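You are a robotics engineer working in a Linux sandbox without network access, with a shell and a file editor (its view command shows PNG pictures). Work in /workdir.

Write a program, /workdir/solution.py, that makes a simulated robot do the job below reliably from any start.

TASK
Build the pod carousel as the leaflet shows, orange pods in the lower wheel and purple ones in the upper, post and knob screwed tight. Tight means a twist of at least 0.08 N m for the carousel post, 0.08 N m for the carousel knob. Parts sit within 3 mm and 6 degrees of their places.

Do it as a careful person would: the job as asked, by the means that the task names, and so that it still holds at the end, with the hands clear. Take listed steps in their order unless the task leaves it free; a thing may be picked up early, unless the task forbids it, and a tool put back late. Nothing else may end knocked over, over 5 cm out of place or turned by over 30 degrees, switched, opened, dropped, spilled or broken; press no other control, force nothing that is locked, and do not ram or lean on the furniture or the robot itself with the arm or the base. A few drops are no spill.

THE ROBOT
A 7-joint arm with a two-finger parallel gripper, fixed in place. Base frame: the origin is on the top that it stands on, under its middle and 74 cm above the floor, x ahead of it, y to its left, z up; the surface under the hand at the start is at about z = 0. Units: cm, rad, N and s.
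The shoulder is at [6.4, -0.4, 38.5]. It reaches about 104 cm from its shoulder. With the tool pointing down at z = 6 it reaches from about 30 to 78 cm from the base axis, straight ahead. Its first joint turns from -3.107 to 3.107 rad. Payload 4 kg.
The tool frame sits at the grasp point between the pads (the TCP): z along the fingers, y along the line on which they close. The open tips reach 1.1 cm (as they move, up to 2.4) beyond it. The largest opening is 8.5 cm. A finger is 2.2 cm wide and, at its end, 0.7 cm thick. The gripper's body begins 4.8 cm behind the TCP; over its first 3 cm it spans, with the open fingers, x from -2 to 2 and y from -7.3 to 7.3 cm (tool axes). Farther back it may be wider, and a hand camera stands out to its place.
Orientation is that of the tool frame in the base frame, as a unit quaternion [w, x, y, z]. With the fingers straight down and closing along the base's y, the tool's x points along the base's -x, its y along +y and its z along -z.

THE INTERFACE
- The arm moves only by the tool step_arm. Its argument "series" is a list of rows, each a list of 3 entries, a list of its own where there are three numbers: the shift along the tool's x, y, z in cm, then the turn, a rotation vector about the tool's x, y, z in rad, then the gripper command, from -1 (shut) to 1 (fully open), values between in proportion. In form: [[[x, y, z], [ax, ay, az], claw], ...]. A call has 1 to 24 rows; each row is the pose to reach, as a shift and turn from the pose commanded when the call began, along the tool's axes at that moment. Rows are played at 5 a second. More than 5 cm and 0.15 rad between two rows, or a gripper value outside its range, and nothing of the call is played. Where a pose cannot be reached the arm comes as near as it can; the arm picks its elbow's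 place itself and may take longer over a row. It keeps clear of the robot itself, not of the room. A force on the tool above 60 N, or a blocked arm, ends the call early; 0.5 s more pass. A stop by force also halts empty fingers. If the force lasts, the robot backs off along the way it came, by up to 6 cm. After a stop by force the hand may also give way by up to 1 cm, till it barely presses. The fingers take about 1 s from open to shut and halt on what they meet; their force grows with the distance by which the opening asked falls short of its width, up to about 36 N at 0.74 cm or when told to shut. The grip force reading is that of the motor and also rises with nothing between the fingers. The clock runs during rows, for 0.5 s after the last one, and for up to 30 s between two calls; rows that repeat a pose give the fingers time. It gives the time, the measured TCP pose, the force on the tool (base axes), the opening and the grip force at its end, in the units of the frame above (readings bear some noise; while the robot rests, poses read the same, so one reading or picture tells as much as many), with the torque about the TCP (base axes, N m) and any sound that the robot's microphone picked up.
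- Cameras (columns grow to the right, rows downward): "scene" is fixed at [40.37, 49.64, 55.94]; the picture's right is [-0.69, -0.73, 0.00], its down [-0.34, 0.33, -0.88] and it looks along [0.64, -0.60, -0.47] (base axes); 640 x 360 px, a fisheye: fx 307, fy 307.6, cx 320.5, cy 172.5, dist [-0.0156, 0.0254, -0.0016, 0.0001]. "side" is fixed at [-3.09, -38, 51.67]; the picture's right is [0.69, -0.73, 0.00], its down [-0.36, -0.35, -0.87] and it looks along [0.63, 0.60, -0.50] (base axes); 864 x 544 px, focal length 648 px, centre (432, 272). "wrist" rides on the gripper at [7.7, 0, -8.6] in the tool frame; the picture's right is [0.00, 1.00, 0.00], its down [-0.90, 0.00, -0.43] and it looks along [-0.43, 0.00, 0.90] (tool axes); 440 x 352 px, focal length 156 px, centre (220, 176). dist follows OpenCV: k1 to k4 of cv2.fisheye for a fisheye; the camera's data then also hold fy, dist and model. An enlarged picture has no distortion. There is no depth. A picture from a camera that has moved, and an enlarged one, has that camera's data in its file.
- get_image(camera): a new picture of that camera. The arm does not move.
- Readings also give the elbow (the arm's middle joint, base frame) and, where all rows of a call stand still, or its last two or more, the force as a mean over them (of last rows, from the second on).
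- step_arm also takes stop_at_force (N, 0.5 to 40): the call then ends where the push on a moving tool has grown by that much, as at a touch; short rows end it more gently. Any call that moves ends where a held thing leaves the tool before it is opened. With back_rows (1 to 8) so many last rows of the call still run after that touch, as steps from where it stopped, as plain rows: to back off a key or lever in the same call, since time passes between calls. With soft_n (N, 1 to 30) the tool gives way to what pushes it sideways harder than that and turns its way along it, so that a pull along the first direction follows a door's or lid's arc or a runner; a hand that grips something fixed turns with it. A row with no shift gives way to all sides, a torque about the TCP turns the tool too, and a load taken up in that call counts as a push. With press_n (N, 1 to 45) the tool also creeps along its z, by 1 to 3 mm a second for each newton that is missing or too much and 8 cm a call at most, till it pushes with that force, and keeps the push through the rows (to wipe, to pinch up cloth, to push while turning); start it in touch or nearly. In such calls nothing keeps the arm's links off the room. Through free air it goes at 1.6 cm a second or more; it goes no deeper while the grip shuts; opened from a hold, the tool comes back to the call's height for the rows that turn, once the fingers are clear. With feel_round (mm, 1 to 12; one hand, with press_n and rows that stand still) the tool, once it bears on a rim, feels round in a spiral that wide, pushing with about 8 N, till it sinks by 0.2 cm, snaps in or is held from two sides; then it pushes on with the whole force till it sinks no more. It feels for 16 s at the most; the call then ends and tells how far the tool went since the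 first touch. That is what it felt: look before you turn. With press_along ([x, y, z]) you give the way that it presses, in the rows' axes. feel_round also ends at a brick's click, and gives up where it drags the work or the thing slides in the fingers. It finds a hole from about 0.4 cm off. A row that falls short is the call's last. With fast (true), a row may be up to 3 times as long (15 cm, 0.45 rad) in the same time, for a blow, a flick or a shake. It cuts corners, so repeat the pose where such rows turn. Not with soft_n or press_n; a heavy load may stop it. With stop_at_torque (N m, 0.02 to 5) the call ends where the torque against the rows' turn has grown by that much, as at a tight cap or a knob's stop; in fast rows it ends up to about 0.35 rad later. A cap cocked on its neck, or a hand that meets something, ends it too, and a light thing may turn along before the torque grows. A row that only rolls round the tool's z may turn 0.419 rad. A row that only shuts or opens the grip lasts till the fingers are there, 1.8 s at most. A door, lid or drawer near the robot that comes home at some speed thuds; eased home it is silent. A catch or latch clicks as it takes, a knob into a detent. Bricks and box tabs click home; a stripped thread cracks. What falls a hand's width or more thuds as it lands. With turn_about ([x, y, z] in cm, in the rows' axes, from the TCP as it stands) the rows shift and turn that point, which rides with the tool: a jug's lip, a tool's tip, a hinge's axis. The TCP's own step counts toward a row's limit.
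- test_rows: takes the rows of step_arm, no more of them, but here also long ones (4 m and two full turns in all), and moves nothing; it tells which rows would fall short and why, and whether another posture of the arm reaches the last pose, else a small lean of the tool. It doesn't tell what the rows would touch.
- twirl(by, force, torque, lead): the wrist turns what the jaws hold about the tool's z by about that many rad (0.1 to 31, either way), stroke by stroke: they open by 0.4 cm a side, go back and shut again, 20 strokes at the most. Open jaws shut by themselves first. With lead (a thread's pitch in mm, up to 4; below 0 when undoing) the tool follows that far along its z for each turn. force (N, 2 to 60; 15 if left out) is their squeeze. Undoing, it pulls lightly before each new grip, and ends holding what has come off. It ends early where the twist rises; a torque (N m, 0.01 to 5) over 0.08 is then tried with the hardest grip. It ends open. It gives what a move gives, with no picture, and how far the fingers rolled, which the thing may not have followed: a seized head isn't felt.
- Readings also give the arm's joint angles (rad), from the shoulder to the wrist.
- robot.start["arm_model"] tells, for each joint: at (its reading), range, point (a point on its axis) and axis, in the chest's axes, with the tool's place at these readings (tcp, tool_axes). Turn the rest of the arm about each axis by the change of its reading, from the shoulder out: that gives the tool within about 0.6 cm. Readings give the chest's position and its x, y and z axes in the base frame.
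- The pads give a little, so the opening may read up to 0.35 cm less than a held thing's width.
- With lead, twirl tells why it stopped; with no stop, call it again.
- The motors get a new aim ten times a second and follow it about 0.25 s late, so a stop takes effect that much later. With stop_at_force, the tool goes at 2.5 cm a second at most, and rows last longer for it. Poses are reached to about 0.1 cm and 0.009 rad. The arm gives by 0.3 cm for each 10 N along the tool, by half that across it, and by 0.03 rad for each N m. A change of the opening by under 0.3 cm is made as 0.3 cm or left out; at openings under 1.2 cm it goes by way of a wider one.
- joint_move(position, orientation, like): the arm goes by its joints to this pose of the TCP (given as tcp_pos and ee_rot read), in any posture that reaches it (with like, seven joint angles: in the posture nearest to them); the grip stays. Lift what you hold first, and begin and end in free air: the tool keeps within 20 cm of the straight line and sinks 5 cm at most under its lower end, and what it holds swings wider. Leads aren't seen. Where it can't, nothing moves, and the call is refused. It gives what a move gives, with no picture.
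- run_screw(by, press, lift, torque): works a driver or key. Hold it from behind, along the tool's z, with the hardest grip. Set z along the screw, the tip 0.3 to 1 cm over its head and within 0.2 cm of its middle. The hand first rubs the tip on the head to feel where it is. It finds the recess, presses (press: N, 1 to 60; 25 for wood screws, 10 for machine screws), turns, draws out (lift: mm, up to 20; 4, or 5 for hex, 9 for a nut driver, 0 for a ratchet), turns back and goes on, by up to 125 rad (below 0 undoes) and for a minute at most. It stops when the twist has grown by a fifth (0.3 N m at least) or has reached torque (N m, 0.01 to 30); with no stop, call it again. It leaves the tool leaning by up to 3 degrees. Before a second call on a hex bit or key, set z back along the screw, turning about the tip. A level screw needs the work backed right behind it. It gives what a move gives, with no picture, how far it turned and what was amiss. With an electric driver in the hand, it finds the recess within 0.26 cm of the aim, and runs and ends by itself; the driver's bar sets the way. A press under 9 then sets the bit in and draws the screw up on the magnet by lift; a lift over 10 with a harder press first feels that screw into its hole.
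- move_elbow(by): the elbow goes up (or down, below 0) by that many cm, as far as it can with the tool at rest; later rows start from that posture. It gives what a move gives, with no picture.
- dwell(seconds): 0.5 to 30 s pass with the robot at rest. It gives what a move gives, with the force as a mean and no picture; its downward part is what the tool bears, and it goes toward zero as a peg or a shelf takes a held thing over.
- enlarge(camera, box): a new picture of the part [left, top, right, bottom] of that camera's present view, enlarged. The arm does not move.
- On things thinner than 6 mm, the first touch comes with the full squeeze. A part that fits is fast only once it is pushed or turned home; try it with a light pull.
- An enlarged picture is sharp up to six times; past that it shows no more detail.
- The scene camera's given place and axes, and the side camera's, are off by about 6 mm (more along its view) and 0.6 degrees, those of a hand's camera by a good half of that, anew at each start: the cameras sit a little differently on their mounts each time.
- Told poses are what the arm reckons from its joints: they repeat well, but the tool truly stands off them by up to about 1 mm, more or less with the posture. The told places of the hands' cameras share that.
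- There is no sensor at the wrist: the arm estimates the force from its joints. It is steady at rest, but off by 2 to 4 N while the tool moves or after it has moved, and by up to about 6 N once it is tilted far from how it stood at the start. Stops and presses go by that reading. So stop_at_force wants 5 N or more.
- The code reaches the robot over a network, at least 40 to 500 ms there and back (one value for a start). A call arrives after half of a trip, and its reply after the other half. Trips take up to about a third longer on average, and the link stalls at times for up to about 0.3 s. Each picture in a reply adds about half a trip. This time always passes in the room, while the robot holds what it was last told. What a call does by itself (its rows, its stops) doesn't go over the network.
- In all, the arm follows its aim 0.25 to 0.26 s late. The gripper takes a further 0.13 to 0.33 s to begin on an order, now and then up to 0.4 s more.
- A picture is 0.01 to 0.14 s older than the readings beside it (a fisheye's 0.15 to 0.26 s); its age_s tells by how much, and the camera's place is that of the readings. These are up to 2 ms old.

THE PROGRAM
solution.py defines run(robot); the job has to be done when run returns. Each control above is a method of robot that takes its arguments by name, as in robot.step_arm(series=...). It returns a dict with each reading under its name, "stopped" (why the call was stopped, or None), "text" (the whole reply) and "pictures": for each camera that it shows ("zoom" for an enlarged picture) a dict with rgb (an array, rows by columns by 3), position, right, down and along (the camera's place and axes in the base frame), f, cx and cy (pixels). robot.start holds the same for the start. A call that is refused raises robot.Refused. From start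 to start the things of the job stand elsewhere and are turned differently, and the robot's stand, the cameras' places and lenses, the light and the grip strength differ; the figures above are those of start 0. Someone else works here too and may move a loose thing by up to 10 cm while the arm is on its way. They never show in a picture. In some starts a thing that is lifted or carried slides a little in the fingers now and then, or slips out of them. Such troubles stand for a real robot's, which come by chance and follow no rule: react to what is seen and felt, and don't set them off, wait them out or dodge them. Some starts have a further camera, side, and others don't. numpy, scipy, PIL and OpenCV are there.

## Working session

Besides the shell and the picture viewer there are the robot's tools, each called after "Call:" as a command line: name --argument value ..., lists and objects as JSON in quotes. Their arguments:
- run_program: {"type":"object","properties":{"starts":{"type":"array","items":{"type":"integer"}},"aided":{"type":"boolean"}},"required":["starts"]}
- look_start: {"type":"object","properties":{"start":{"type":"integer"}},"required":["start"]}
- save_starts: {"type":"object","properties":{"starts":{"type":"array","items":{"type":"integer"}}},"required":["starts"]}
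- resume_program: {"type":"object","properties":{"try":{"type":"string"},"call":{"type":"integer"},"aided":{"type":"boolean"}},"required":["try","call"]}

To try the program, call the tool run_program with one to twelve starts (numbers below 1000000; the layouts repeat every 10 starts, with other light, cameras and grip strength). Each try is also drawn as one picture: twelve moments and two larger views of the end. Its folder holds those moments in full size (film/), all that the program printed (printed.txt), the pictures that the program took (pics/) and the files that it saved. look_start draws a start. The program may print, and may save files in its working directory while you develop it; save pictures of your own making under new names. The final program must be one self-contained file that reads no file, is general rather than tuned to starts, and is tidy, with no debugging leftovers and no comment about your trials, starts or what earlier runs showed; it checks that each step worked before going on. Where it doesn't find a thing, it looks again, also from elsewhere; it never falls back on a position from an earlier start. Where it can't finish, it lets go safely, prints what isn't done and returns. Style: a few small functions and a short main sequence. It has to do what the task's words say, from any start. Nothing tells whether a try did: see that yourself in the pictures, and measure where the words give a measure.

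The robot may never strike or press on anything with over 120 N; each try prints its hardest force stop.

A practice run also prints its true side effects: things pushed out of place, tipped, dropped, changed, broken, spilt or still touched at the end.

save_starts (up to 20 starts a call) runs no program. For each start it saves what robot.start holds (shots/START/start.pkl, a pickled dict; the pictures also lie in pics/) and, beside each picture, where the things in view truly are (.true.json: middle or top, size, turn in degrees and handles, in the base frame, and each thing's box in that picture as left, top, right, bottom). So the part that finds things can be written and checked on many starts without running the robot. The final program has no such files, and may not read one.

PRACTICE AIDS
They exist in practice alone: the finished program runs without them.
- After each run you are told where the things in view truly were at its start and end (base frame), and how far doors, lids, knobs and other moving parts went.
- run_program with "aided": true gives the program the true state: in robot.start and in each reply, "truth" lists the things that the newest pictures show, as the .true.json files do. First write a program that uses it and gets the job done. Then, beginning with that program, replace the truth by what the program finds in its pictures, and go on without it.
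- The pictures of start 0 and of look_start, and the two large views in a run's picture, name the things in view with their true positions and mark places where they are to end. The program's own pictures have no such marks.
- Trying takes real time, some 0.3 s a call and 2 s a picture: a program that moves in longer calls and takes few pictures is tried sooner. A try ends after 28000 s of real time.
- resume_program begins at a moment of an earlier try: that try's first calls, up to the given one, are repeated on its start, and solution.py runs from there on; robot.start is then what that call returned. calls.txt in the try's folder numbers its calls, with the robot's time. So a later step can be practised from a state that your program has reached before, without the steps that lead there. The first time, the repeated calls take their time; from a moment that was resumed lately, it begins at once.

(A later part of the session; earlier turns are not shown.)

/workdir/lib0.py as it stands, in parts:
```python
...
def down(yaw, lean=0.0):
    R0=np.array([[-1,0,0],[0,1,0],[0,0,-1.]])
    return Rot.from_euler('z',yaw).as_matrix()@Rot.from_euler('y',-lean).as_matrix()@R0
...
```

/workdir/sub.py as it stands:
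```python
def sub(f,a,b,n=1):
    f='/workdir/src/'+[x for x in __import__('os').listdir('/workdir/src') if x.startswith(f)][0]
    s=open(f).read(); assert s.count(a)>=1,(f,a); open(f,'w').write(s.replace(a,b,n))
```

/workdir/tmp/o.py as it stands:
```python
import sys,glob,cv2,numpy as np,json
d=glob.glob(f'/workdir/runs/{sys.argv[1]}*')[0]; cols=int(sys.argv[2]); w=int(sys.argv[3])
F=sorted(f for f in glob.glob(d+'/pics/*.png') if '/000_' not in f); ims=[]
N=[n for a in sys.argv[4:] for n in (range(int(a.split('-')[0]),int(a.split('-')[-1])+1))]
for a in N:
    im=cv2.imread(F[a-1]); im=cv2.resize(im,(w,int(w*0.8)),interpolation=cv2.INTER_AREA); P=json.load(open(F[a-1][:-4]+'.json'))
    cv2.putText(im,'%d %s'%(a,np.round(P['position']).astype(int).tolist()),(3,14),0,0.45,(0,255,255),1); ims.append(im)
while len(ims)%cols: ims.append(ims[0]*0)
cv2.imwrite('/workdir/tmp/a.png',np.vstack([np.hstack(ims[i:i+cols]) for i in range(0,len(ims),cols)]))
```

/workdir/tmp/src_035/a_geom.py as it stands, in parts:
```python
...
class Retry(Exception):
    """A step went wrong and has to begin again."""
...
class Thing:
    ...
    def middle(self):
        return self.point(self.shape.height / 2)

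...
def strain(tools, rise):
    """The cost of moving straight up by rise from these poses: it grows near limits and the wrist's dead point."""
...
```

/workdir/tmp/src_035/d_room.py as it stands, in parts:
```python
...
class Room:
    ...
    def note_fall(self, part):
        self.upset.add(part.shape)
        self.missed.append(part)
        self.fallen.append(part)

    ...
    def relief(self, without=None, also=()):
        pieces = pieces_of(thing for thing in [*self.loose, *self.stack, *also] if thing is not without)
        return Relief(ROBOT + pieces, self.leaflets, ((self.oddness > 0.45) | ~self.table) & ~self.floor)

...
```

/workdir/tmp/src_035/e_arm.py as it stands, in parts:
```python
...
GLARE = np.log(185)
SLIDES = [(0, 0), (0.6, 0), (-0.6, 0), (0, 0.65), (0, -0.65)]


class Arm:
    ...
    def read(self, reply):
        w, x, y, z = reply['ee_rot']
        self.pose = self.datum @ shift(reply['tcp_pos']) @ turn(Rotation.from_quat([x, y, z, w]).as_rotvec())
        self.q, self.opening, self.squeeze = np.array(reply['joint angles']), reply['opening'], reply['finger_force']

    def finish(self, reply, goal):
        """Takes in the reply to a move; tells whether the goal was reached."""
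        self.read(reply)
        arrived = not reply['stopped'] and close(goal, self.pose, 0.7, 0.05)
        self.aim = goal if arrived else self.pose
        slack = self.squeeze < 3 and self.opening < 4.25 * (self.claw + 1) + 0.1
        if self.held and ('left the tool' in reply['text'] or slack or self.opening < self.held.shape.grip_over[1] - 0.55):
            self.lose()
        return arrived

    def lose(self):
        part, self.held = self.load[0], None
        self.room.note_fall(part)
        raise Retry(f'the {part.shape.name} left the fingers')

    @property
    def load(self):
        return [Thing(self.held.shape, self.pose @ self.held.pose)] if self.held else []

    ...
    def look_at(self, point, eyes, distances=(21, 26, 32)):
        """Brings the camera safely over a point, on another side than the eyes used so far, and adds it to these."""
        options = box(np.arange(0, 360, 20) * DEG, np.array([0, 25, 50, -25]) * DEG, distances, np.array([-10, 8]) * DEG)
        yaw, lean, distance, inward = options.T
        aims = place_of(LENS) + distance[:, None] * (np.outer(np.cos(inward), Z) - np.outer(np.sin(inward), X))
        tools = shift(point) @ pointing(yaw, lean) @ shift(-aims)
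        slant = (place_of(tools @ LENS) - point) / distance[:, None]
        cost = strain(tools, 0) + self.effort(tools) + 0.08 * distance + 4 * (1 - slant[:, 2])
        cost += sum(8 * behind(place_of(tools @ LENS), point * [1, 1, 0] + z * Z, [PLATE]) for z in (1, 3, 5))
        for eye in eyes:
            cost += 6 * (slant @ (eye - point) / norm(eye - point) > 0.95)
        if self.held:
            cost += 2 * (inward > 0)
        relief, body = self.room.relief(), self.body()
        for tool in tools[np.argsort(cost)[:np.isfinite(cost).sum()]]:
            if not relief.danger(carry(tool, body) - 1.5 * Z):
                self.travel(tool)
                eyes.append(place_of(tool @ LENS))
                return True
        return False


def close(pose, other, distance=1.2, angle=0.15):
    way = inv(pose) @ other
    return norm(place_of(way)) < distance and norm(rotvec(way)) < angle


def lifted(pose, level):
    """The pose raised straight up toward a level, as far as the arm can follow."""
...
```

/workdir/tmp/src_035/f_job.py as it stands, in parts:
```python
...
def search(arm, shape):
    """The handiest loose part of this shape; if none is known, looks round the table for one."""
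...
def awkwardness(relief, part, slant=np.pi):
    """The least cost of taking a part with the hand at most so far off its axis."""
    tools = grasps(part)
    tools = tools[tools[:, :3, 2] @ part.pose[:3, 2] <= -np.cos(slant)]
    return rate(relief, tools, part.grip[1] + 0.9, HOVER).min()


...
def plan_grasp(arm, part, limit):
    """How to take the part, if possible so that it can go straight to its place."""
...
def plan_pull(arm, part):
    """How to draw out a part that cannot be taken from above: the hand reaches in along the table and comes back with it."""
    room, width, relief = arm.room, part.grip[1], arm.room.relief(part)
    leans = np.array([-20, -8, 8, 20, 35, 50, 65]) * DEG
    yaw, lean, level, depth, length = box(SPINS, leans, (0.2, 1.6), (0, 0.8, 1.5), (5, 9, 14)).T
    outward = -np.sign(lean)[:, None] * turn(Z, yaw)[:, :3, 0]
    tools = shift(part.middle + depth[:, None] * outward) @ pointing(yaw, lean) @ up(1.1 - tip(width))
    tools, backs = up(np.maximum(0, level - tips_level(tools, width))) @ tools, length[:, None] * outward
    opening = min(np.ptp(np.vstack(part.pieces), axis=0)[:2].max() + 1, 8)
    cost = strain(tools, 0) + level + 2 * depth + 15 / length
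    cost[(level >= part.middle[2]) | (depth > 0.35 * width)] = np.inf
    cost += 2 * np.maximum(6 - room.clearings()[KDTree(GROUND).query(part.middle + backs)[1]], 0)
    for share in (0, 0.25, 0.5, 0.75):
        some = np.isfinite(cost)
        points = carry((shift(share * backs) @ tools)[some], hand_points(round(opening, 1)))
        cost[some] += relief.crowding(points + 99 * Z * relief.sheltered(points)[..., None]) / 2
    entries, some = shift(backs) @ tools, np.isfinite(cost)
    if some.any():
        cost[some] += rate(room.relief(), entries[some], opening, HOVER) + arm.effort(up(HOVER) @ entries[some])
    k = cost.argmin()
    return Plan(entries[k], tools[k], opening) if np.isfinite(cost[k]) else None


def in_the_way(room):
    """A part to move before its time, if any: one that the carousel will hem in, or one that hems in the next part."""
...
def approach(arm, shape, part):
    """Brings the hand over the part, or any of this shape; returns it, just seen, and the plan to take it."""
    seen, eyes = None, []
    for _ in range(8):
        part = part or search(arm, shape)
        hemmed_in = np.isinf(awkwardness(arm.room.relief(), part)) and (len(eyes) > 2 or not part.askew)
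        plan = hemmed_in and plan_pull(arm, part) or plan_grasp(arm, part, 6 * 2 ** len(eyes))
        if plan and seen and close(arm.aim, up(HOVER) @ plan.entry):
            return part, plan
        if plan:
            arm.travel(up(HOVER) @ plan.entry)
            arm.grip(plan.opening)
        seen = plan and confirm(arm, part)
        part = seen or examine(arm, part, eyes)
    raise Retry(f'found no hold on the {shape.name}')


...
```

```bash
cd /workdir; cat src/a_geom.py
```

```text
"""Builds the pod carousel, finding its parts with the wrist camera. Lengths are in cm, angles in rad."""
from collections import Counter
from contextlib import suppress
from dataclasses import dataclass, replace
from functools import lru_cache
from itertools import product

import cv2
import numpy as np
from numpy.linalg import inv, norm
from scipy.ndimage import binary_fill_holes, map_coordinates
from scipy.optimize import least_squares, minimize
from scipy.spatial import KDTree
from scipy.spatial.transform import Rotation

X, Y, Z = np.eye(3)
DEG = np.pi / 180


class GiveUp(Exception):
    """The job cannot go on."""


class Retry(Exception):
    """A step went wrong and has to begin again."""


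# ---------------------------------------------------------------- poses (4 x 4 matrices, also in stacks)

def shift(v):
    v = np.asarray(v, float)
    pose = np.tile(np.eye(4), v.shape[:-1] + (1, 1))
    pose[..., :3, 3] = v
    return pose


def turn(axis, angle=1.0):
    v = np.asarray(angle, float)[..., None] * axis
    pose = shift(0 * v)
    pose[..., :3, :3] = Rotation.from_rotvec(v.reshape(-1, 3)).as_matrix().reshape(v.shape + (3,))
    return pose


def up(height):
    return shift(np.asarray(height, float)[..., None] * Z)


def carry(pose, points):
    return np.asarray(points) @ pose[..., :3, :3].swapaxes(-1, -2) + pose[..., None, :3, 3]


def place_of(pose):
    return pose[..., :3, 3]


def rotvec(pose):
    return Rotation.from_matrix(pose[:3, :3]).as_rotvec()


def heading(v):
    return np.arctan2(v[..., 1], v[..., 0])


def circle(count):
    angle = np.arange(count) * 2 * np.pi / count
    return np.stack([np.cos(angle), np.sin(angle), 0 * angle], 1)


# ---------------------------------------------------------------- the parts

class Shape:
    """A part made of turned bodies, each given by its section as (radius, height) corners, anticlockwise.

    rests: the tilts in degrees at which it can lie, the usual one first.
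    grip: how far up its axis it is held and how wide it is there. grip_over: the same when it stands on its head.
    least: how well it has to match a picture to count as seen.
    """

    def __init__(self, name, colour, section, rests=(0,), grip=None, grip_over=None, least=0.33, cup=None):
        self.name, self.colour, self.rests, self.grip, self.grip_over = name, colour, rests, grip, grip_over or grip
        bodies = [(np.zeros(3), section)] + [(at, cup) for at in (CUPS if cup else ())]
        self.height, self.least = max(z for _, z in section), least
        self.cones = np.array([[*at[:2], *a, *b] for at, s in bodies for a, b in zip(s, s[1:] + s[:1]) if a[0] + b[0]])
        rims = [self.rim(at, *corners) for at, s in bodies for corners in zip(s[-1:] + s, s, s[1:] + s[:1]) if corners[1][0]]
        self.rims = [np.concatenate(column) for column in zip(*rims)]
        self.pieces = [np.vstack([[x, y, 0] + r * circle(20) + z * Z for r, z in ((r0, z0), (r1, z1))])
                       for x, y, r0, z0, r1, z1 in self.cones if z1 > z0]
        self.pieces += [box((0, 3), (-0.5, 0.5), (0, 0.8)) @ turn(Z, k * 90 * DEG)[:3, :3] for k in range(4 if cup else 0)]
        self.hull = np.vstack(self.pieces)
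        self.radius = norm(self.hull[:, :2], axis=1).max()

    @staticmethod
    def rim(at, before, corner, after):
        """Points round a corner of the section, their tangents, the normals on both sides and whether it is sharp."""
        ring = circle(max(16, int(30 * corner[0])))
        sides = [np.subtract(b, a) / norm(np.subtract(b, a)) for a, b in ((before, corner), (corner, after))]
        sharp = np.full(len(ring), sides[0] @ sides[1] < 0.8)
        return (at + corner[0] * ring + corner[1] * Z, np.cross(Z, ring), *(dz * ring - dr * Z for dr, dz in sides), sharp)

    def outline(self, eye):
        """Points and tangents of the edges that face an eye, all in the part's frame."""
        points, tangents, first, second, sharp = self.rims
        front = [((eye - points) * normal).sum(1) > 0 for normal in (first, second)]
        shown = (front[0] != front[1]) | (sharp & front[0])
        points, tangents = [points[shown]], [tangents[shown]]
        for x, y, r0, z0, r1, z1 in self.cones:
            v = eye - [x, y, z0]
            cosine = ((z1 - z0) * r0 + (r1 - r0) * v[2]) / ((z1 - z0) * norm(v[:2]) + 1e-9)
            if z1 > z0 and abs(cosine) < 1:
                count = int(np.ceil(np.hypot(r1 - r0, z1 - z0) / 0.2))
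                for angle in heading(v) + np.arccos(cosine) * np.array([-1, 1]):
                    out = np.cos(angle) * X + np.sin(angle) * Y
                    side = (r1 - r0) * out + (z1 - z0) * Z
                    points.append([x, y, z0] + r0 * out + np.outer((np.arange(count) + 0.5) / count, side))
                    tangents.append(np.tile(side / norm(side), (count, 1)))
        return np.vstack(points), np.vstack(tangents)

    def hides(self, points, eye):
        """Which of the points the part hides from an eye, all in the part's frame."""
        x, y, r0, z0, r1, z1 = self.cones.T[:, None]
        way = (eye - points) / norm(eye - points, axis=1, keepdims=True)
        px, py, pz, dx, dy, dz = (column[:, None] for column in (*points.T, *way.T))
        px, py, pz, dr, dh = px - x, py - y, pz - z0, r1 - r0, z1 - z0 + 1e-4
        radius, growth = r0 - 0.02 * np.sign(z1 - z0) + pz * dr / dh, dz * dr / dh
        a, b, c = dx * dx + dy * dy - growth ** 2, px * dx + py * dy - radius * growth, px * px + py * py - radius ** 2
        with np.errstate(invalid='ignore', divide='ignore'):
            far = (np.sqrt(b * b - a * c) * np.array([-1, 1])[:, None, None] - b) / a
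            along = (pz + far * dz) / dh
            return ((far > 0.1) & (along > 0) & (along < 1)).any((0, 2))


def box(*spans):
    return np.array(list(product(*spans)), float)


def pillar(x, y, radius, height):
    return np.vstack([[x, y, z] + radius * circle(24) for z in (0, height)])


def tube(radius, height):
    return [(0.74, 0), (radius, 0), (radius, height), (0.74, height)]


def pod(name, colour):
    section = [(0, 0), (1.82, 0), (2.28, 4.32), (2.52, 4.32), (2.52, 4.42), (0, 4.42)]
    return Shape(name, colour, section, (0, 82, 180), (3.7, 4.8), (3.2, 4.55), least=0.42)


CUPS = 5.5 * circle(4)
FOOT = Shape('foot', 'black', [(0, 0), (5.8, 0), (6, 0.3), (6, 1), (1.6, 1.85), (0.4, 1.85), (0.4, 2.8), (0, 2.8)])
POST = Shape('post', 'grey', [(0, 0), (1.48, 0), (1.48, 1.4), (0.69, 1.4), (0.69, 11.77), (0.51, 12.1), (0.26, 12.1),
                              (0.26, 13.1), (0, 13.1)], (94, 0), (9, 1.4))
BEARING = Shape('bearing', 'brass', tube(1.88, 1.2), (0,), (0.6, 3.8))
WHEEL = Shape('wheel', 'green', tube(1.39, 2.4), (0,), (1.8, 2.8),
              cup=[(0, 0), (2.44, 0), (2.6, 1.62), (2.29, 1.62), (2.1, 0.37), (0, 0.37)])
SLEEVE = Shape('sleeve', 'grey', tube(1.3, 4.4), (0, 90), (2.8, 2.6))
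KNOB = Shape('knob', 'black', [(0, 0), (1, 0), (1, 1.2), (0.83, 1.83), (0.83, 2.6), (1.68, 3.13), (1.68, 4.24), (1.41, 4.8),
                               (0, 4.8)], (78, 0, 180), (3.7, 3.4))
PODS = ORANGE, PURPLE = pod('orange pod', 'orange'), pod('purple pod', 'purple')
SHAPES = [FOOT, POST, BEARING, WHEEL, SLEEVE, KNOB, ORANGE, PURPLE]
CAROUSEL = Shape('carousel', None, [(0, 0), (8.1, 0), (8.1, 16), (0, 16)])
LEAFLET = np.array([(-21, 15, 26.4), (-21, 0, 0.4), (21, 0, 0.4), (21, 15, 26.4)])
STAND = box((-21, 21), (0, 19.5), [0])
PLATE = ((-9, 12.1), (-13, 21.7), (6.8, 10))   # the robot's base plate, which overhangs the table


@dataclass(eq=False)
class Thing:
    """A part at a pose. blur: the cm to a pixel where it was last seen. askew: whether it lies on more than the table."""
    shape: Shape
    pose: np.ndarray
    match: float = 0.0
    blur: float = 9.0
    askew: bool = False

    def point(self, height):
        return carry(self.pose, [height * Z])[0]

    @property
    def middle(self):
        return self.point(self.shape.height / 2)

    @property
    def lying(self):
        return abs(self.pose[2, 2]) < 0.7

    @property
    def grip(self):
        return self.shape.grip if self.pose[2, 2] > -0.7 else self.shape.grip_over

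    @property
    def pieces(self):
        return [carry(self.pose, piece) for piece in self.shape.pieces]

    def hides(self, points, eye):
        back = inv(self.pose)
        return self.shape.hides(carry(back, points), carry(back, [eye])[0])


def pieces_of(things):
    return [piece for thing in things for piece in thing.pieces]


def resting(shape, tilt, yaw, xy):
    """The part lying on the table, its middle over xy. A pod on its side sinks a little, as its rim gives."""
    pose, sink = turn(Z, yaw) @ turn(Y, tilt * DEG) @ up(-shape.height / 2), 0.1 * (shape in PODS and tilt % 180 > 0)
    return Thing(shape, shift([*xy[:2], -carry(pose, shape.hull)[:, 2].min() - sink]) @ pose)


# ---------------------------------------------------------------- the hand

LENS = shift([7.7, 0, -8.6]) @ turn(Y, -25.58 * DEG) @ turn(Z, 90 * DEG)
FOCAL, WIDE, HIGH = 156, 440, 352


def tip(opening):
    """How far the finger tips reach beyond the TCP."""
    return np.sqrt(5.75 ** 2 - (opening / 2 - 0.55) ** 2) - 3.3


def hand_boxes(opening):
    """The fingers, their links and the palm as spans along the tool's axes."""
    h, t = opening / 2, tip(opening)
    finger = [((-1.1, 1.1), (h, h + 0.7), (t - 3.75, t)), ((-0.8, 0.8), (h + 0.7, h + 1.35), (t - 3.75, t - 0.7)),
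              ((-1.4, 1.4), (h, h + 3.2), (t - 5.5, t - 3.4)), ((-1.9, 1.9), (h, 6.3 + opening / 8.5), (-9, t - 5)),
              ((-1.9, 1.9), (0.6 * h, h), (-9, t - 5.6))]
    palm = ((-1.9, 1.9), (-3.7, 3.7), (-9.3, -4.8))
    return [(x, (side * y[0], side * y[1]), z) for side in (-1, 1) for x, y, z in finger] + [palm]


def skin(spans, spacing):
    """Points on the surface of a box."""
    lines = [np.linspace(a, b, int(np.ceil(abs(b - a) / spacing)) + 1) for a, b in spans]
    points = box(*lines)
    return points[np.isclose(points[..., None], spans).any((1, 2))]


@lru_cache(None)
def hand_points(opening):
    """Points on the whole hand, with its cameras and the wrist."""
    fittings = [((-5.5, -3.3), (-1.7, 1.7), (-12.2, -8.7)), ((3.5, 9.8), (-1.4, 1.4), (-12, -8.6)),
                ((3.5, 7.8), (-4.4, 4.4), (-17, -14.2))]
    wrist = [(3.8 if z > -25 else 5) * circle(16) + z * Z for z in np.arange(-9.4, -36, -1.8)]
    return np.vstack([skin(spans, 0.75 if spans[0][1] < 1.2 else 1.4) for spans in hand_boxes(opening) + fittings] + wrist)


def pointing(yaw, lean):
    """The tool with its fingers down, then leant by lean toward yaw, the side that its camera is on."""
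    return turn(Z, yaw) @ turn(Y, -np.asarray(lean)) @ turn(X, np.pi)


# ---------------------------------------------------------------- the arm's joints, with the elbow up

SHOULDER, UPPER_ARM, FOREARM, HAND = np.array([6.0, 0, 38.5]), 42.08, 31.43, 30.95


def joints(tool):
    wrist = place_of(tool) - HAND * tool[..., :3, 2] - SHOULDER
    elbow = np.arccos(np.clip(((wrist ** 2).sum(-1) - UPPER_ARM ** 2 - FOREARM ** 2) / (2 * UPPER_ARM * FOREARM), -1, 1))
    shoulder = (np.arctan2(norm(wrist[..., :2], axis=-1), wrist[..., 2])
                - np.arctan2(FOREARM * np.sin(elbow), UPPER_ARM + FOREARM * np.cos(elbow)))
    rest = turn(Y, -shoulder - elbow) @ turn(Z, -heading(wrist)) @ tool @ turn(Z, np.pi)
    side = np.where(rest[..., 0, 2] < 0, -1, 1)
    roll, bend = -np.arctan2(side * rest[..., 1, 2], side * rest[..., 0, 2]), side * np.arccos(rest[..., 2, 2].clip(-1, 1))
    twist = -np.arctan2(side * rest[..., 2, 1], -side * rest[..., 2, 0])
    return np.stack([heading(wrist), shoulder, 0 * elbow, elbow, roll, bend, twist], -1)


def tool_at(q):
    q = np.moveaxis(q, -1, 0)
    return (shift(SHOULDER) @ turn(Z, q[0]) @ turn(Y, q[1]) @ up(UPPER_ARM) @ turn(Z, -q[2]) @ turn(Y, q[3]) @ up(FOREARM)
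            @ turn(Z, -q[4]) @ turn(Y, q[5]) @ turn(Z, np.pi - q[6]) @ up(HAND))


def strain(tools, rise):
    """The cost of moving straight up by rise from these poses: it grows near limits and the wrist's dead point."""
    heights = np.linspace(0, rise, int(rise / 3) + 2)
    q = joints(up(heights)[:, None] @ tools)
    spare = np.min([q[..., 3] - 0.3, 2.48 - q[..., 3], abs(q[..., 5]) - 0.3, 1.97 - abs(q[..., 5]), 2.1 - q[..., 1],
                    1.75 - q[..., 0], 2.9 + q[..., 0]], (0, 1))
    twist = np.interp(abs(q[..., 6]).max(0), [2.6, 2.85, np.pi], [0, 1, 5])
    smooth = abs(np.diff(np.unwrap(q, axis=0), axis=0)).max((0, 2)) < 0.4
    return np.where(smooth & (spare > 0), 4 * np.maximum(0.25 - spare, 0) + twist, np.inf)
```

```bash
cd /workdir; cat src/d_room.py; cat build.py; cat lib.py
```

```text
# ---------------------------------------------------------------- what stands where

REACH, FINE = 125, 4
GROUND = box(np.arange(-REACH, REACH) + 0.5, np.arange(-REACH, REACH) + 0.5, [0])
TALL = np.where(norm(GROUND, axis=1) < 52, 28, 70)
BASE = [skin(PLATE, 3), pillar(0, 0, 12.1, 1.3), pillar(0, 0, 8.5, 7)]
ROBOT = BASE + [pillar(6, 0, 6.5, 70), pillar(-5.5, 17, 4, 90)]


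def as_map(values):
    return values.reshape(2 * REACH, -1).astype(np.uint8)


class Room:
    """The carousel so far, the loose parts, and which squares of the table have been seen bare.

    doubted: sightings that did not hold. missed: parts as they were before they went. fallen: those still to look after.
    upset: the shapes that may lie otherwise than usual. eyes: the places from which the table has been searched.
    """

    def __init__(self, stack, wood, leaflets=()):
        self.stack, self.wood, self.leaflets = stack, wood, leaflets
        self.loose, self.doubted, self.missed, self.fallen, self.eyes, self.upset = [], [], [], [], [], set()
        self.oddness, self.weight = np.ones(len(GROUND)), np.full(len(GROUND), 1e-9)
        self.table = self.floor = np.zeros(len(GROUND), bool)

    def see(self, view):
        """Takes in a picture: forgets what has gone, adds what is new and marks the bare table."""
        scale = view.focal / view.eye[2]
        tint = tints(view, self.wood)
        odd = np.max([tint['grey'], tint['green'], tint['purple'], tint['brass'] - 0.3], 0)
        base = view.paint(BASE, 0.3 * scale) & (np.maximum(tint['purple'], tint['brass']) < 0.5)
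        hidden = view.hand_mask() | view.paint(pieces_of(self.stack), 0.6 * scale) | base
        for thing in list(self.loose):
            mask = view.paint(thing.pieces)
            if mask.sum() > 60 and view.inside(view.project(np.vstack(thing.pieces))).all() and not hidden[mask].any():
                if np.mean(odd[mask] > 0.4) < 0.05:
                    self.loose.remove(thing)
                    self.missed.append(thing)
        sharp = [thing for thing in self.loose if thing.blur < 1.3 * norm(thing.middle - view.eye) / view.focal]
        for thing in detect(view, self.wood, hidden, sharp + self.doubted, SHAPES[1:], self.upset):
            self.add(right_way_round(view, thing, self.like(thing)) if thing.shape is POST else thing)
        covered = view.paint(pieces_of(self.loose + self.stack), 0.6 * scale)
        hidden |= view.paint([carry(pose, np.vstack([LEAFLET, STAND])) for pose in self.leaflets], 0.4 * scale)
        self.mark(view, np.where(covered, 0.2, odd.clip(0, 1)), np.where(covered, 0.01, ~hidden))

    def mark(self, view, odd, trust):
        """Blends into the map how unlike the table each pixel is; near and trusted pixels count most."""
        pixels, distance = view.project(GROUND), norm(GROUND - view.eye, axis=1)
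        near = np.flatnonzero(view.inside(pixels) & (distance < 2.2 * view.eye[2]))
        column, row = pixels[near].round().astype(int).T
        weight = view.eye[2] ** 2 / distance[near] ** 4 * trust[row, column]
        self.weight[near] += weight
        self.oddness[near] += (odd[row, column] - self.oddness[near]) * weight / self.weight[near]

    def add(self, thing):
        rivals = [old for old in self.loose if norm(old.middle - thing.middle) < least_gap(old.shape, thing.shape)]
        if all(thing.match > old.match - 0.1 * (old.shape is thing.shape) for old in rivals):
            self.loose = [old for old in self.loose if old not in rivals] + [thing]
            under = KDTree(np.vstack(thing.pieces) * [1, 1, 0]).query(GROUND, distance_upper_bound=3)[0] < 3
            self.oddness[under] = np.minimum(self.oddness[under], 0.2)

    def note_fall(self, part):
        self.upset.add(part.shape)
        self.missed.append(part)
        self.fallen.append(part)

    def like(self, part):
        """The loose things of the part's shape at the part's place."""
        return [thing for thing in self.loose if thing.shape is part.shape and norm(thing.middle - part.middle) < 2.5]

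    def mapped(self, views):
        """Takes in views all round; outlines the table, and the open floor beyond the near edge that the leaflet faces."""
        for view in views:
            self.see(view)
        distance = norm(GROUND, axis=1)
        wood = cv2.morphologyEx(as_map((self.oddness < 0.22) & (distance > 22)), cv2.MORPH_OPEN, disc(2))
        bare, tiled = np.any(blobs(wood, 150), 0).ravel(), (self.oddness > 0.25) & (self.oddness < 0.85)
        beyond = (GROUND @ circle(180).T).astype(np.float32)
        beyond -= beyond[bare].max(0)
        length = np.minimum((beyond[bare] > -4).sum(0), (abs(beyond[tiled] - 2) < 2).sum(0))
        length *= beyond[distance.argmin()] > (-35 if self.leaflets else -22)
        for pose in self.leaflets:
            length *= circle(180) @ pose[:3, 1] < -0.8
        self.table, front = beyond.max(1) < 1, length.argmax()
        self.floor = (beyond[:, front] > -1) & (beyond[:, [front - 45, front - 135]].max(1) < 0) & length.any()
        return self

    def find_leaflet(self, views):
        """Finds the leaflet near the foot: roughly by its lower edge on the map, then by its outline in the views."""
        def oddness(xs, ys):
            cells = carry(poses, box(xs, ys, [0]))[..., :2] + REACH - 0.5
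            return map_coordinates(self.oddness.reshape(2 * REACH, -1), np.moveaxis(cells, -1, 0), order=1).mean(-1)

        def outline(x, blur):
            pose, corners = rough @ shift([*x[:2], 0]) @ turn(Z, x[2] * DEG), LEAFLET
            points, ahead = (carry(pose, np.linspace(corners[:-1], corners[1:], 50)[part].reshape(-1, 3))
                             for part in (np.s_[:-1], np.s_[1:]))
            steps = []
            for view in views:
                pixels = view.project(points)
                way, shown = view.project(ahead) - pixels, view.inside(pixels) & ~view.behind_robot(points)
                if shown.any():
                    steps.extend(view.edge(pixels[None, shown], across(way[shown]), blur)[0])
            return np.mean(steps or 0)

        odd, front = as_map(self.oddness > 0.45), np.linspace(-20, 20, 9)
        border = (widen(odd, 1) & widen(1 - odd, 1)).ravel() & (norm(GROUND - self.stack[0].middle, axis=1) < 38)
        poses = (shift(GROUND[border])[:, None] @ turn(Z, np.arange(0, 360, 3) * DEG)).reshape(-1, 4, 4)
        ends = [oddness([20 * s, 18.5 * s], [1.2, 2]) - oddness([22.3 * s, 24 * s], [0.4, 1.4]) for s in (-1, 1)]
        rough, x = poses[np.min([oddness(front, [1.2, 3]) - oddness(front, [-0.5, -2]), *ends], 0).argmax()], np.zeros(3)
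        for blur in (4.0, 2.0, 1.0):
            start = {'initial_simplex': x + 0.2 * blur * np.eye(4, 3), 'maxfev': 40}
            x = minimize(lambda x: -outline(x, blur), x, method='Nelder-Mead', options=start).x
        return [rough @ shift([*x[:2], 0]) @ turn(Z, x[2] * DEG)] if outline(x, 1.0) > 0.42 else []

    def relief(self, without=None, also=()):
        pieces = pieces_of(thing for thing in [*self.loose, *self.stack, *also] if thing is not without)
        return Relief(ROBOT + pieces, self.leaflets, ((self.oddness > 0.45) | ~self.table) & ~self.floor)

    def clearings(self):
        """For each square of the table, the distance to anything but bare table."""
        return distances((self.oddness < 0.33) & (self.relief().at(GROUND, 1) == 0) & self.table & ~self.floor)


def least_gap(shape, other):
    """How far apart the middles of two sightings must be for them to be two things."""
    if shape is other:
        return 5 if shape is POST else 3
    return 1.5 if POST in (shape, other) else 2.3


def distances(free):
    return cv2.distanceTransform(cv2.medianBlur(as_map(free), 3), cv2.DIST_L2, 5).ravel()


def tops(pieces):
    """A fine map of how high these convex pieces reach."""
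    heights = np.zeros((2 * REACH * FINE,) * 2, np.float32)
    for piece in sorted(pieces, key=lambda piece: piece[:, 2].max()):
        corners = ((piece[:, 1::-1] + REACH) * FINE - 0.5) * 16
        cv2.fillConvexPoly(heights, cv2.convexHull(corners.astype(np.int32)), float(piece[:, 2].max()), cv2.LINE_8, 4)
    return heights


def lookup(heights, points):
    index = ((points[..., :2] + REACH) * FINE).astype(int).clip(0, len(heights) - 1)
    return heights[index[..., 0], index[..., 1]]


class Relief:
    """Heights over the table, in layers: known things with three margins, and unknown ground with two."""

    def __init__(self, pieces, leaflets, odd):
        self.pieces, self.leaflets, heights = pieces, leaflets, tops(pieces)
        odd = cv2.medianBlur(as_map(odd & (self.to_leaflet(GROUND) > 2.2)), 3)
        odd[REACH - 14:REACH + 14, REACH - 15:REACH + 24] = 0
        large = cv2.morphologyEx(cv2.morphologyEx(odd, cv2.MORPH_CLOSE, disc(2)), cv2.MORPH_OPEN, disc(3))
        unknown = np.maximum(5 * odd, as_map(TALL) * large)
        self.maps = [cv2.dilate(heights, disc(margin * FINE)) for margin in (0, 0.5, 1.25)]
        self.maps += [cv2.dilate(unknown, disc(margin)).repeat(FINE, 0).repeat(FINE, 1) for margin in (0, 3)]

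    def at(self, points, layer):
        return lookup(self.maps[layer], points)

    def sheltered(self, points):
        """Which points lie in the free space under something that overhangs."""
        floor = cv2.dilate(tops([piece for piece in self.pieces if piece[:, 2].min() < 3]), disc(0.3 * FINE))
        hanging = [piece * [1, 1, -1] + 99 * Z for piece in self.pieces if piece[:, 2].min() >= 3]
        roof = 99 - cv2.dilate(tops(hanging), disc(1.25 * FINE))
        return (lookup(floor, points) + 0.1 < points[..., 2]) & (points[..., 2] + 0.4 < lookup(roof, points) % 99)

    def to_leaflet(self, points):
        """How far points are from the leaflet and its stand."""
        for pose in self.leaflets:
            x, y, z = np.moveaxis(carry(inv(pose), points), -1, 0)
            return np.max([abs(x) - 21, 0.5 * (z - 0.4) - 0.866 * y, z - 26.5, y - 19.5], 0)
        return np.full(points.shape[:-1], 99.0)

    def crowding(self, points):
        """For each set of points: infinite if it touches something known, else a cost for coming near things."""
        sunk = [self.at(points, layer) - points[..., 2] for layer in range(5)]
        cost = 1.5 * (sunk[1].max(-1) > -0.08) + 0.5 * (sunk[2].max(-1) > -0.08)
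        cost += sum(weight * np.sqrt(np.maximum(depth, 0).sum(-1)) for weight, depth in zip((1.0, 0.07), sunk[3:]))
        cost += np.interp(self.to_leaflet(points).min(-1), [-2, 0, 1.5], [50, 3, 0], left=np.inf)
        return np.where(sunk[0].max(-1) > -0.08, np.inf, cost)

    def danger(self, points):
        """How many points in transit come into the space to be left round things; those that may touch count far more."""
        z, leaflet = points[..., 2], self.to_leaflet(points)
        near = (np.maximum(self.at(points, 2), self.at(points, 4)) + 1.2 > z) | (leaflet < 1.5)
        return near.sum() + 30 * ((np.maximum(self.at(points, 0), self.at(points, 3)) > z) | (leaflet < 0)).sum()
"""build.py [final] | [dev] [resume RUN STEP] [until N] [extra FILE]"""
import sys,glob,base64,zlib
a=sys.argv[1:]
src=''.join(open(f).read() for f in sorted(glob.glob('/workdir/src/[a-y]_*.py')))
if 'final' not in a:
    state='None'; until=int(a[a.index('until')+1]) if 'until' in a else 99
    if 'resume' in a:
        i=a.index('resume'); f=glob.glob(f'/workdir/runs/{a[i+1]}*/state_{a[i+2]}_call*.bin')[0]; print(f)
        state=repr(base64.b64encode(open(f,'rb').read()).decode()); state+='\nCALL0='+f.split('_call')[1][:-4]
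    i=a.index('inject') if 'inject' in a else 0; src+='\nINJECT,SHARE=%s,%s\nTEST=%s'%(*(a[i+1:i+3] if i else (0,0)),'test' in a)
    src+=f'\n\nCALL0=0\nSTATE={state}\nUNTIL={until}\n'+open('/workdir/src/z_dev.py').read()
    if 'extra' in a: src+=open(a[a.index('extra')+1]).read()
open('/workdir/solution.py','w').write(src)
compile(src,'solution.py','exec')
exec(open('/workdir/v.py').read().split("\nif __name__")[0])
exec(open('/workdir/tmp/t25.py').read().split("\nif __name__")[0].split("\n",1)[1])
import re
def wire(im,v,B,k,col):
    for a in B:
        for b in B:
            if (abs(a-b)>1e-6).sum()==1:
                P=np.linspace(a,b,30); z=carry(inv(v.camera),P)[:,2]; u=((v.project(P[z>3])+.5)*k).astype(np.int32)
                if len(u)>1: cv2.polylines(im,[u],False,col,1,cv2.LINE_AA)
def tagged(runs,tag):
    for run in runs:
        for d in sorted(glob.glob(f'/workdir/runs/{run}*')):
            if not os.path.exists(d+'/views.pkl'): continue
            R=load(d.split('/')[-1])
            for l in open(d+'/trace.txt'):
                m=re.search(r'= (%s) .*?pic(\d+)'%tag,l)
                if m and int(m[2]) in R: r=R[int(m[2])]; r['run']=d.split('/')[-1]; r['tag']=m[1]; yield r
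def true_of(r,th):
    c=[t for t in r['truth'] if NAMES.get(t['name']) is th.shape]
    return min(c,key=lambda t:norm(th.middle-t['centre'])) if c else None
def at_view(run,pic,step=None):
    r=load(run)[pic]; arm=restore(f'/workdir/runs/{run}*/state_{step or r["step"]}_*')
    arm.room.loose=[Thing(BY[n],p,.5) for n,p in r['loose']]; arm.room.stack=[Thing(BY[n],p,.5) for n,p in r['stack']]
    arm.aim=arm.pose=r['tool']; arm.q=joints(arm.aim); arm.opening=r['opening']
    arm.held=Thing(BY[r['load'][0][0]],inv(r['tool'])@r['load'][0][1]) if r['load'] else None
    return arm
```

```bash
cd /workdir; for r in 036_start231 037_start231 038_start231; do echo == $r; ls runs/$r; head -c 1500 runs/$r/printed.txt; done; sed -n 55,135p runs/035_start231/calls.txt | cut -c1-170
```

```text
== 036_start231
calls.txt
film
film.png
printed.txt
solution.py
time: 275.2
tcp_pos: [53.58, 30.53, 3.08]
ee_rot: [0.027, 0.922, 0.381, -0.06]
contact_force: [0.2, -3.6, 5.6]
torque: [0.06, 0.06, -0.11]
opening: 0.0
finger_force: 33.9
joint angles: [0.578, 1.143, -0.012, 1.213, 0.051, 0.915, 0.166]
elbow: [38.3, 20.49, 55.99]
joints allow a turn about the tool's z of: [3.84, -3.491]
chest position: [0.02, -0.01, 38.49]
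chest axes: [[1.0, 0.0, 0.0001], [0.0, 1.0, 0.0001], [-0.0001, -0.0001, 1.0]]
stops so far: 1, the hardest at 60 N
== 037_start231
calls.txt
film
film.png
printed.txt
solution.py
time: 270.9
tcp_pos: [47.64, 24.43, 3.71]
ee_rot: [0.031, 0.922, 0.381, -0.061]
contact_force: [0.8, -1.7, -0.7]
mean force: [2.85, -1.82, 11.21]
torque: [0.05, 0.19, -0.05]
opening: 0.0
finger_force: 33.8
joint angles: [0.553, 1.007, -0.002, 1.573, 0.068, 0.695, 0.175]
elbow: [36.52, 18.3, 60.99]
joints allow a turn about the tool's z of: [4.189, -3.665]
chest position: [0.02, -0.01, 38.49]
chest axes: [[1.0, 0.0, 0.0], [0.0, 1.0, 0.0], [0.0, 0.0, 1.0]]
stops so far: 1, the hardest at 60 N
stopped in row 1: the force on the tool passed its limit at 60 N (the readings are from after the stop); the commanded pose is now the measured one
== 038_start231
calls.txt
film
film.png
printed.txt
solution.py
time: 205.1
tcp_pos: [39.52, 32.43, 20.03]
ee_rot: [0.0, 0.935, 0.355, -0.001]
contact_force: [0.3, -1.9, -1.9]
torque: [0.2, 0.12, 0.04]
opening: 0.55
finger_force: 40.8
joint angles: [0.749, 0.614, -0.024, 1.73, 0.021, 0.801, -0.058]
elbow: [24.1, 16.09, 72.89]
joints allow a turn about the tool's z of: [4.014, -4.014]
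chest position: [0.02, -0.01, 38.49]
chest axes: [[1.0, 0.0, 0.0], [0.0, 1.0, 0.0], [0.0, 0.0, 1.0]]
55 140.5 s step_arm
56 142.8 s step_arm
57 145.4 s joint_move
58 148.0 s joint_move
59 150.6 s joint_move
60 151.0 s enlarge
61 153.9 s enlarge
62 170.5 s step_arm
63 170.9 s enlarge
64 175.3 s step_arm
65 177.9 s step_arm
66 179.6 s step_arm
67 181.1 s step_arm
68 183.5 s step_arm
69 186.6 s joint_move
70 189.7 s joint_move
71 190.8 s step_arm
72 192.5 s step_arm
73 192.9 s get_image
74 195.2 s enlarge
75 197.8 s step_arm
76 200.3 s step_arm
77 202.4 s step_arm
78 203.5 s step_arm
79 205.1 s step_arm
80 206.5 s joint_move
81 206.9 s enlarge
82 209.6 s get_image
83 215.5 s joint_move
84 215.9 s enlarge
85 218.4 s get_image
86 223.8 s joint_move
87 227.6 s joint_move
88 229.4 s step_arm
89 229.9 s get_image
90 233.6 s enlarge
91 237.2 s joint_move
92 237.6 s get_image
93 239.0 s enlarge
94 244.7 s joint_move
95 245.1 s get_image
96 246.3 s enlarge
97 254.8 s joint_move
98 256.9 s step_arm
99 257.3 s get_image
100 259.2 s enlarge
101 263.8 s step_arm
102 268.3 s step_arm
103 270.9 s step_arm
104 275.2 s step_arm
105 278.1 s step_arm
106 279.6 s step_arm
107 281.6 s joint_move
108 282.0 s enlarge
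109 285.6 s get_image
110 293.6 s joint_move
111 295.7 s step_arm
112 296.1 s get_image
113 297.1 s enlarge
114 299.1 s joint_move
115 299.5 s get_image
116 300.8 s enlarge
117 305.6 s joint_move
118 305.9 s get_image
119 308.2 s enlarge
120 318.4 s joint_move
121 318.8 s get_image
122 320.3 s enlarge
123 323.7 s step_arm
124 326.2 s step_arm
125 328.4 s step_arm
126 329.5 s step_arm
127 331.2 s step_arm
128 333.6 s joint_move
129 336.0 s joint_move
130 336.4 s enlarge
131 339.8 s step_arm
132 340.2 s enlarge
133 343.3 s step_arm
134 345.9 s step_arm
135 347.6 s step_arm
```

```bash
cd /workdir; grep -h "left the tool" runs/0[2-3]*/trace.txt | sed -E 's/.* o ([0-9.]+) g ([0-9.]+).*/\1 \2/' | sort -n | uniq -c | awk '{printf "%s:%s/%s  ", $1,$2,$3}'; echo; echo; grep -h -B1 "left the fingers" runs/0[2-3]*/trace.txt | grep " o " | grep -v "left the tool" | sed -E 's/.* o ([0-9.]+) g ([0-9.]+).*/\1 \2/' | sort -n | uniq -c | awk '{printf "%s:%s/%s  ", $1,$2,$3}'; echo; grep -h "left the tool" runs/0[2-3]*/trace.txt | head -3 | cut -c1-400; cat sub.py; grep -n "lose\|setbacks" src/*.py
```

```text
1:0.0/1.3  1:0.0/11.1  1:0.0/11.5  1:0.0/15.4  2:0.0/17.3  2:0.0/17.9  1:0.0/18.1  1:0.0/18.4  1:0.0/18.9  1:0.0/19.4  2:0.0/19.5  2:0.0/20.0  1:0.0/20.4  1:0.0/21.3  1:0.0/21.6  1:0.0/22.5  1:0.0/23.0  1:0.0/24.4  1:0.0/25.2  1:0.0/25.4  1:0.0/25.9  1:0.0/28.0  1:0.0/29.8  1:0.0/30.7  1:0.0/32.6  1:0.76/1.0  2:4.08/0.0  1:4.13/0.1  2:4.4/0.0  1:4.43/0.0  1:4.43/0.1  1:4.47/0.0  1:4.47/0.2  1:4.48/0.1  2:4.49/0.0  2:4.49/0.1  2:4.51/0.1  1:4.52/0.0  1:4.53/0.1  1:4.53/0.2  1:4.55/0.0  1:4.55/0.1  1:4.56/0.1  

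1:0.0/17.6  1:0.0/18.6  1:0.0/19.0  1:0.0/20.1  1:0.0/21.0  1:0.0/24.1  1:0.0/24.5  1:0.0/25.1  1:0.0/30.9  1:0.0/31.2  1:0.0/31.4  1:0.0/31.9  3:0.0/32.1  1:0.0/32.5  1:0.0/32.6  1:0.0/32.7  1:0.0/33.7  1:4.12/0.1  2:4.47/0.0  2:4.47/0.1  1:4.48/0.0  3:4.48/0.1  1:4.49/0.0  2:4.49/0.1  1:4.51/0.0  1:4.51/0.1  3:4.52/0.0  1:4.52/0.1  1:4.52/0.2  1:4.53/0.0  1:4.55/0.1  2:4.56/0.1  
254 570    . step_  p [73.98 18.03  6.79] F [ 1.3 -1.4  0.2] o 0.0 g 21.3 stopped in row 1: the held thing left the tool; the commanded pose is now the measured one ## stopped in row 1: the held thing left the tool; the commanded pose is now the measured one
337 702    . joint  p [38.09  4.42 10.7 ] F [ 0.   0.9 -0.9] o 4.53 g 0.2 the held thing left the tool; the commanded pose is now the measured one ## stopped: the held thing left the tool; the commanded pose is now the measured one
155 419    . joint  p [81.51 27.44 13.73] F [-0.5 -0.7  1.8] o 4.56 g 0.1 the held thing left the tool; the commanded pose is now the measured one ## stopped: the held thing left the tool; the commanded pose is now the measured one
def sub(f,a,b,n=1):
    f='/workdir/src/'+[x for x in __import__('os').listdir('/workdir/src') if x.startswith(f)][0]
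    s=open(f).read(); assert s.count(a)>=1,(f,a); open(f,'w').write(s.replace(a,b,n))
src/a_geom.py:235:    return points[np.isclose(points[..., None], spans).any((1, 2))]
src/e_arm.py:13:    failed: poses that have led to nothing. setbacks: how often a step has gone wrong with this part in the hand.
src/e_arm.py:18:        self.failed, self.setbacks, self.surveyed = [], 0, False
src/e_arm.py:31:        arrived = not reply['stopped'] and close(goal, self.pose, 0.7, 0.05)
src/e_arm.py:35:            self.lose()
src/e_arm.py:38:    def lose(self):
src/e_arm.py:122:        if not close(self.aim, goal):
src/e_arm.py:128:        above, gently = self.aim, self.held and not close(self.aim, goal, 3)
src/e_arm.py:132:        if not close(above, goal, 0.01, 0.001) and not self.line(goal, 10 if gently else None):
src/e_arm.py:138:        """Travels with a load; if the goal is high up, keeps the load low until it is close by."""
src/e_arm.py:232:def close(pose, other, distance=1.2, angle=0.15):
src/f_job.py:90:def look_closely(arm, view, shape):
src/f_job.py:106:                look_closely(arm, view, shape)
src/f_job.py:270:    """The tool poses that close across the part, with the finger tips just clear of what lies under them."""
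src/f_job.py:455:        if plan and seen and close(arm.aim, up(HOVER) @ plan.entry):
src/f_job.py:503:    if not ((arm.line(tool, force) or close(arm.pose, tool, 0.45)) and clasp(arm, part)):
src/f_job.py:509:    arm.held, arm.setbacks = Thing(part.shape, hold_of(arm.pose, part)), 0
src/f_job.py:520:    there = close(arm.aim, goal)
src/f_job.py:676:        arm.setbacks += 1
src/f_job.py:677:        if arm.setbacks > 3:
src/f_job.py:686:        if not close(plan.entry, plan.tool):
src/z_dev.py:57:    if isinstance(v,Plan): return show(v.tool)+' o%.1f'%v.opening+('' if close(v.entry,v.tool) else ' from %s'%v.entry[:3,3])
```

```bash
cd /workdir; cat > tmp/e90.py <<'EOF'
exec(open('sub.py').read())
sub('e','''        slack = self.squeeze < 3 and self.opening < 4.25 * (self.claw + 1) + 0.1
        if self.held and ('left the tool' in reply['text'] or slack or self.opening < self.held.shape.grip_over[1] - 0.55):
            self.lose()
        return arrived

    def lose(self):
        part, self.held = self.load[0], None
        self.room.note_fall(part)
        raise Retry(f'the {part.shape.name} left the fingers')
''','''        if self.held:
            self.feel_hold('left the tool' in reply['text'])
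        return arrived

    def feel_hold(self, left):
        """Breaks the step off if the held part has gone, or if it hangs by a thinner end and has to be let down."""
        part, thin = self.load[0], self.opening < self.held.shape.grip_over[1] - 0.55
        slack = self.squeeze < 3 and self.opening < 4.25 * (self.claw + 1) + 0.1
        if thin and self.opening > 0.25 and self.squeeze > 10:
            if self.setbacks <= PATIENCE:
                self.setbacks = PATIENCE + 1
                raise Retry(f'the {part.shape.name} hangs by its end')
        elif left or slack or thin:
            self.held = None
            self.room.note_fall(part)
            raise Retry(f'the {part.shape.name} left the fingers')
''')
sub('e','''(0, -0.65)]
''','''(0, -0.65)]
PATIENCE = 3   # after more setbacks than this a held part is let down
''')
sub('f','if arm.setbacks > 3:','if arm.setbacks > PATIENCE:')
sub('f','''    cost = strain(tools, 0) + level + 2 * depth + 15 / length
    cost[(level >= part.middle[2]) | (depth > 0.35 * width)] = np.inf
''','''    spans = np.ptp(np.vstack(part.pieces) @ tools[:, :3, 1].T, axis=0)
    cost = strain(tools, 0) + level + 2 * depth + 15 / length
    cost[(level >= part.middle[2]) | (depth > 0.35 * width) | (spans > opening)] = np.inf
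''')
sub('f','''    for _ in range(8):
        part = part or search(arm, shape)
        hemmed_in = np.isinf(awkwardness(arm.room.relief(), part)) and (len(eyes) > 2 or not part.askew)
        plan = hemmed_in and plan_pull(arm, part) or plan_grasp(arm, part, 6 * 2 ** len(eyes))
''','''    for attempt in range(8):
        part = part or search(arm, shape)
        hemmed_in = np.isinf(awkwardness(arm.room.relief(), part)) and (len(eyes) > 2 or not part.askew)
        if hemmed_in and (other := in_the_way(arm.room)):
            raise Retry(f'the {other.shape.name} has to be moved first')
        plan = hemmed_in and plan_pull(arm, part) or plan_grasp(arm, part, 6 * 2 ** (len(eyes) + attempt // 4))
''')
EOF
python tmp/e90.py; python tmp/o.py 035_start231 6 330 27-44; ls runs/035_start231/pics | wc -l; grep -l "plan_pull" runs/0[2-3]*/trace.txt
```

```text
328
runs/020_start103/trace.txt
runs/020_start106/trace.txt
runs/022_start111/trace.txt
runs/022_start121/trace.txt
runs/023_start124/trace.txt
runs/026_start158/trace.txt
runs/033_start108/trace.txt
runs/033_start158/trace.txt
```

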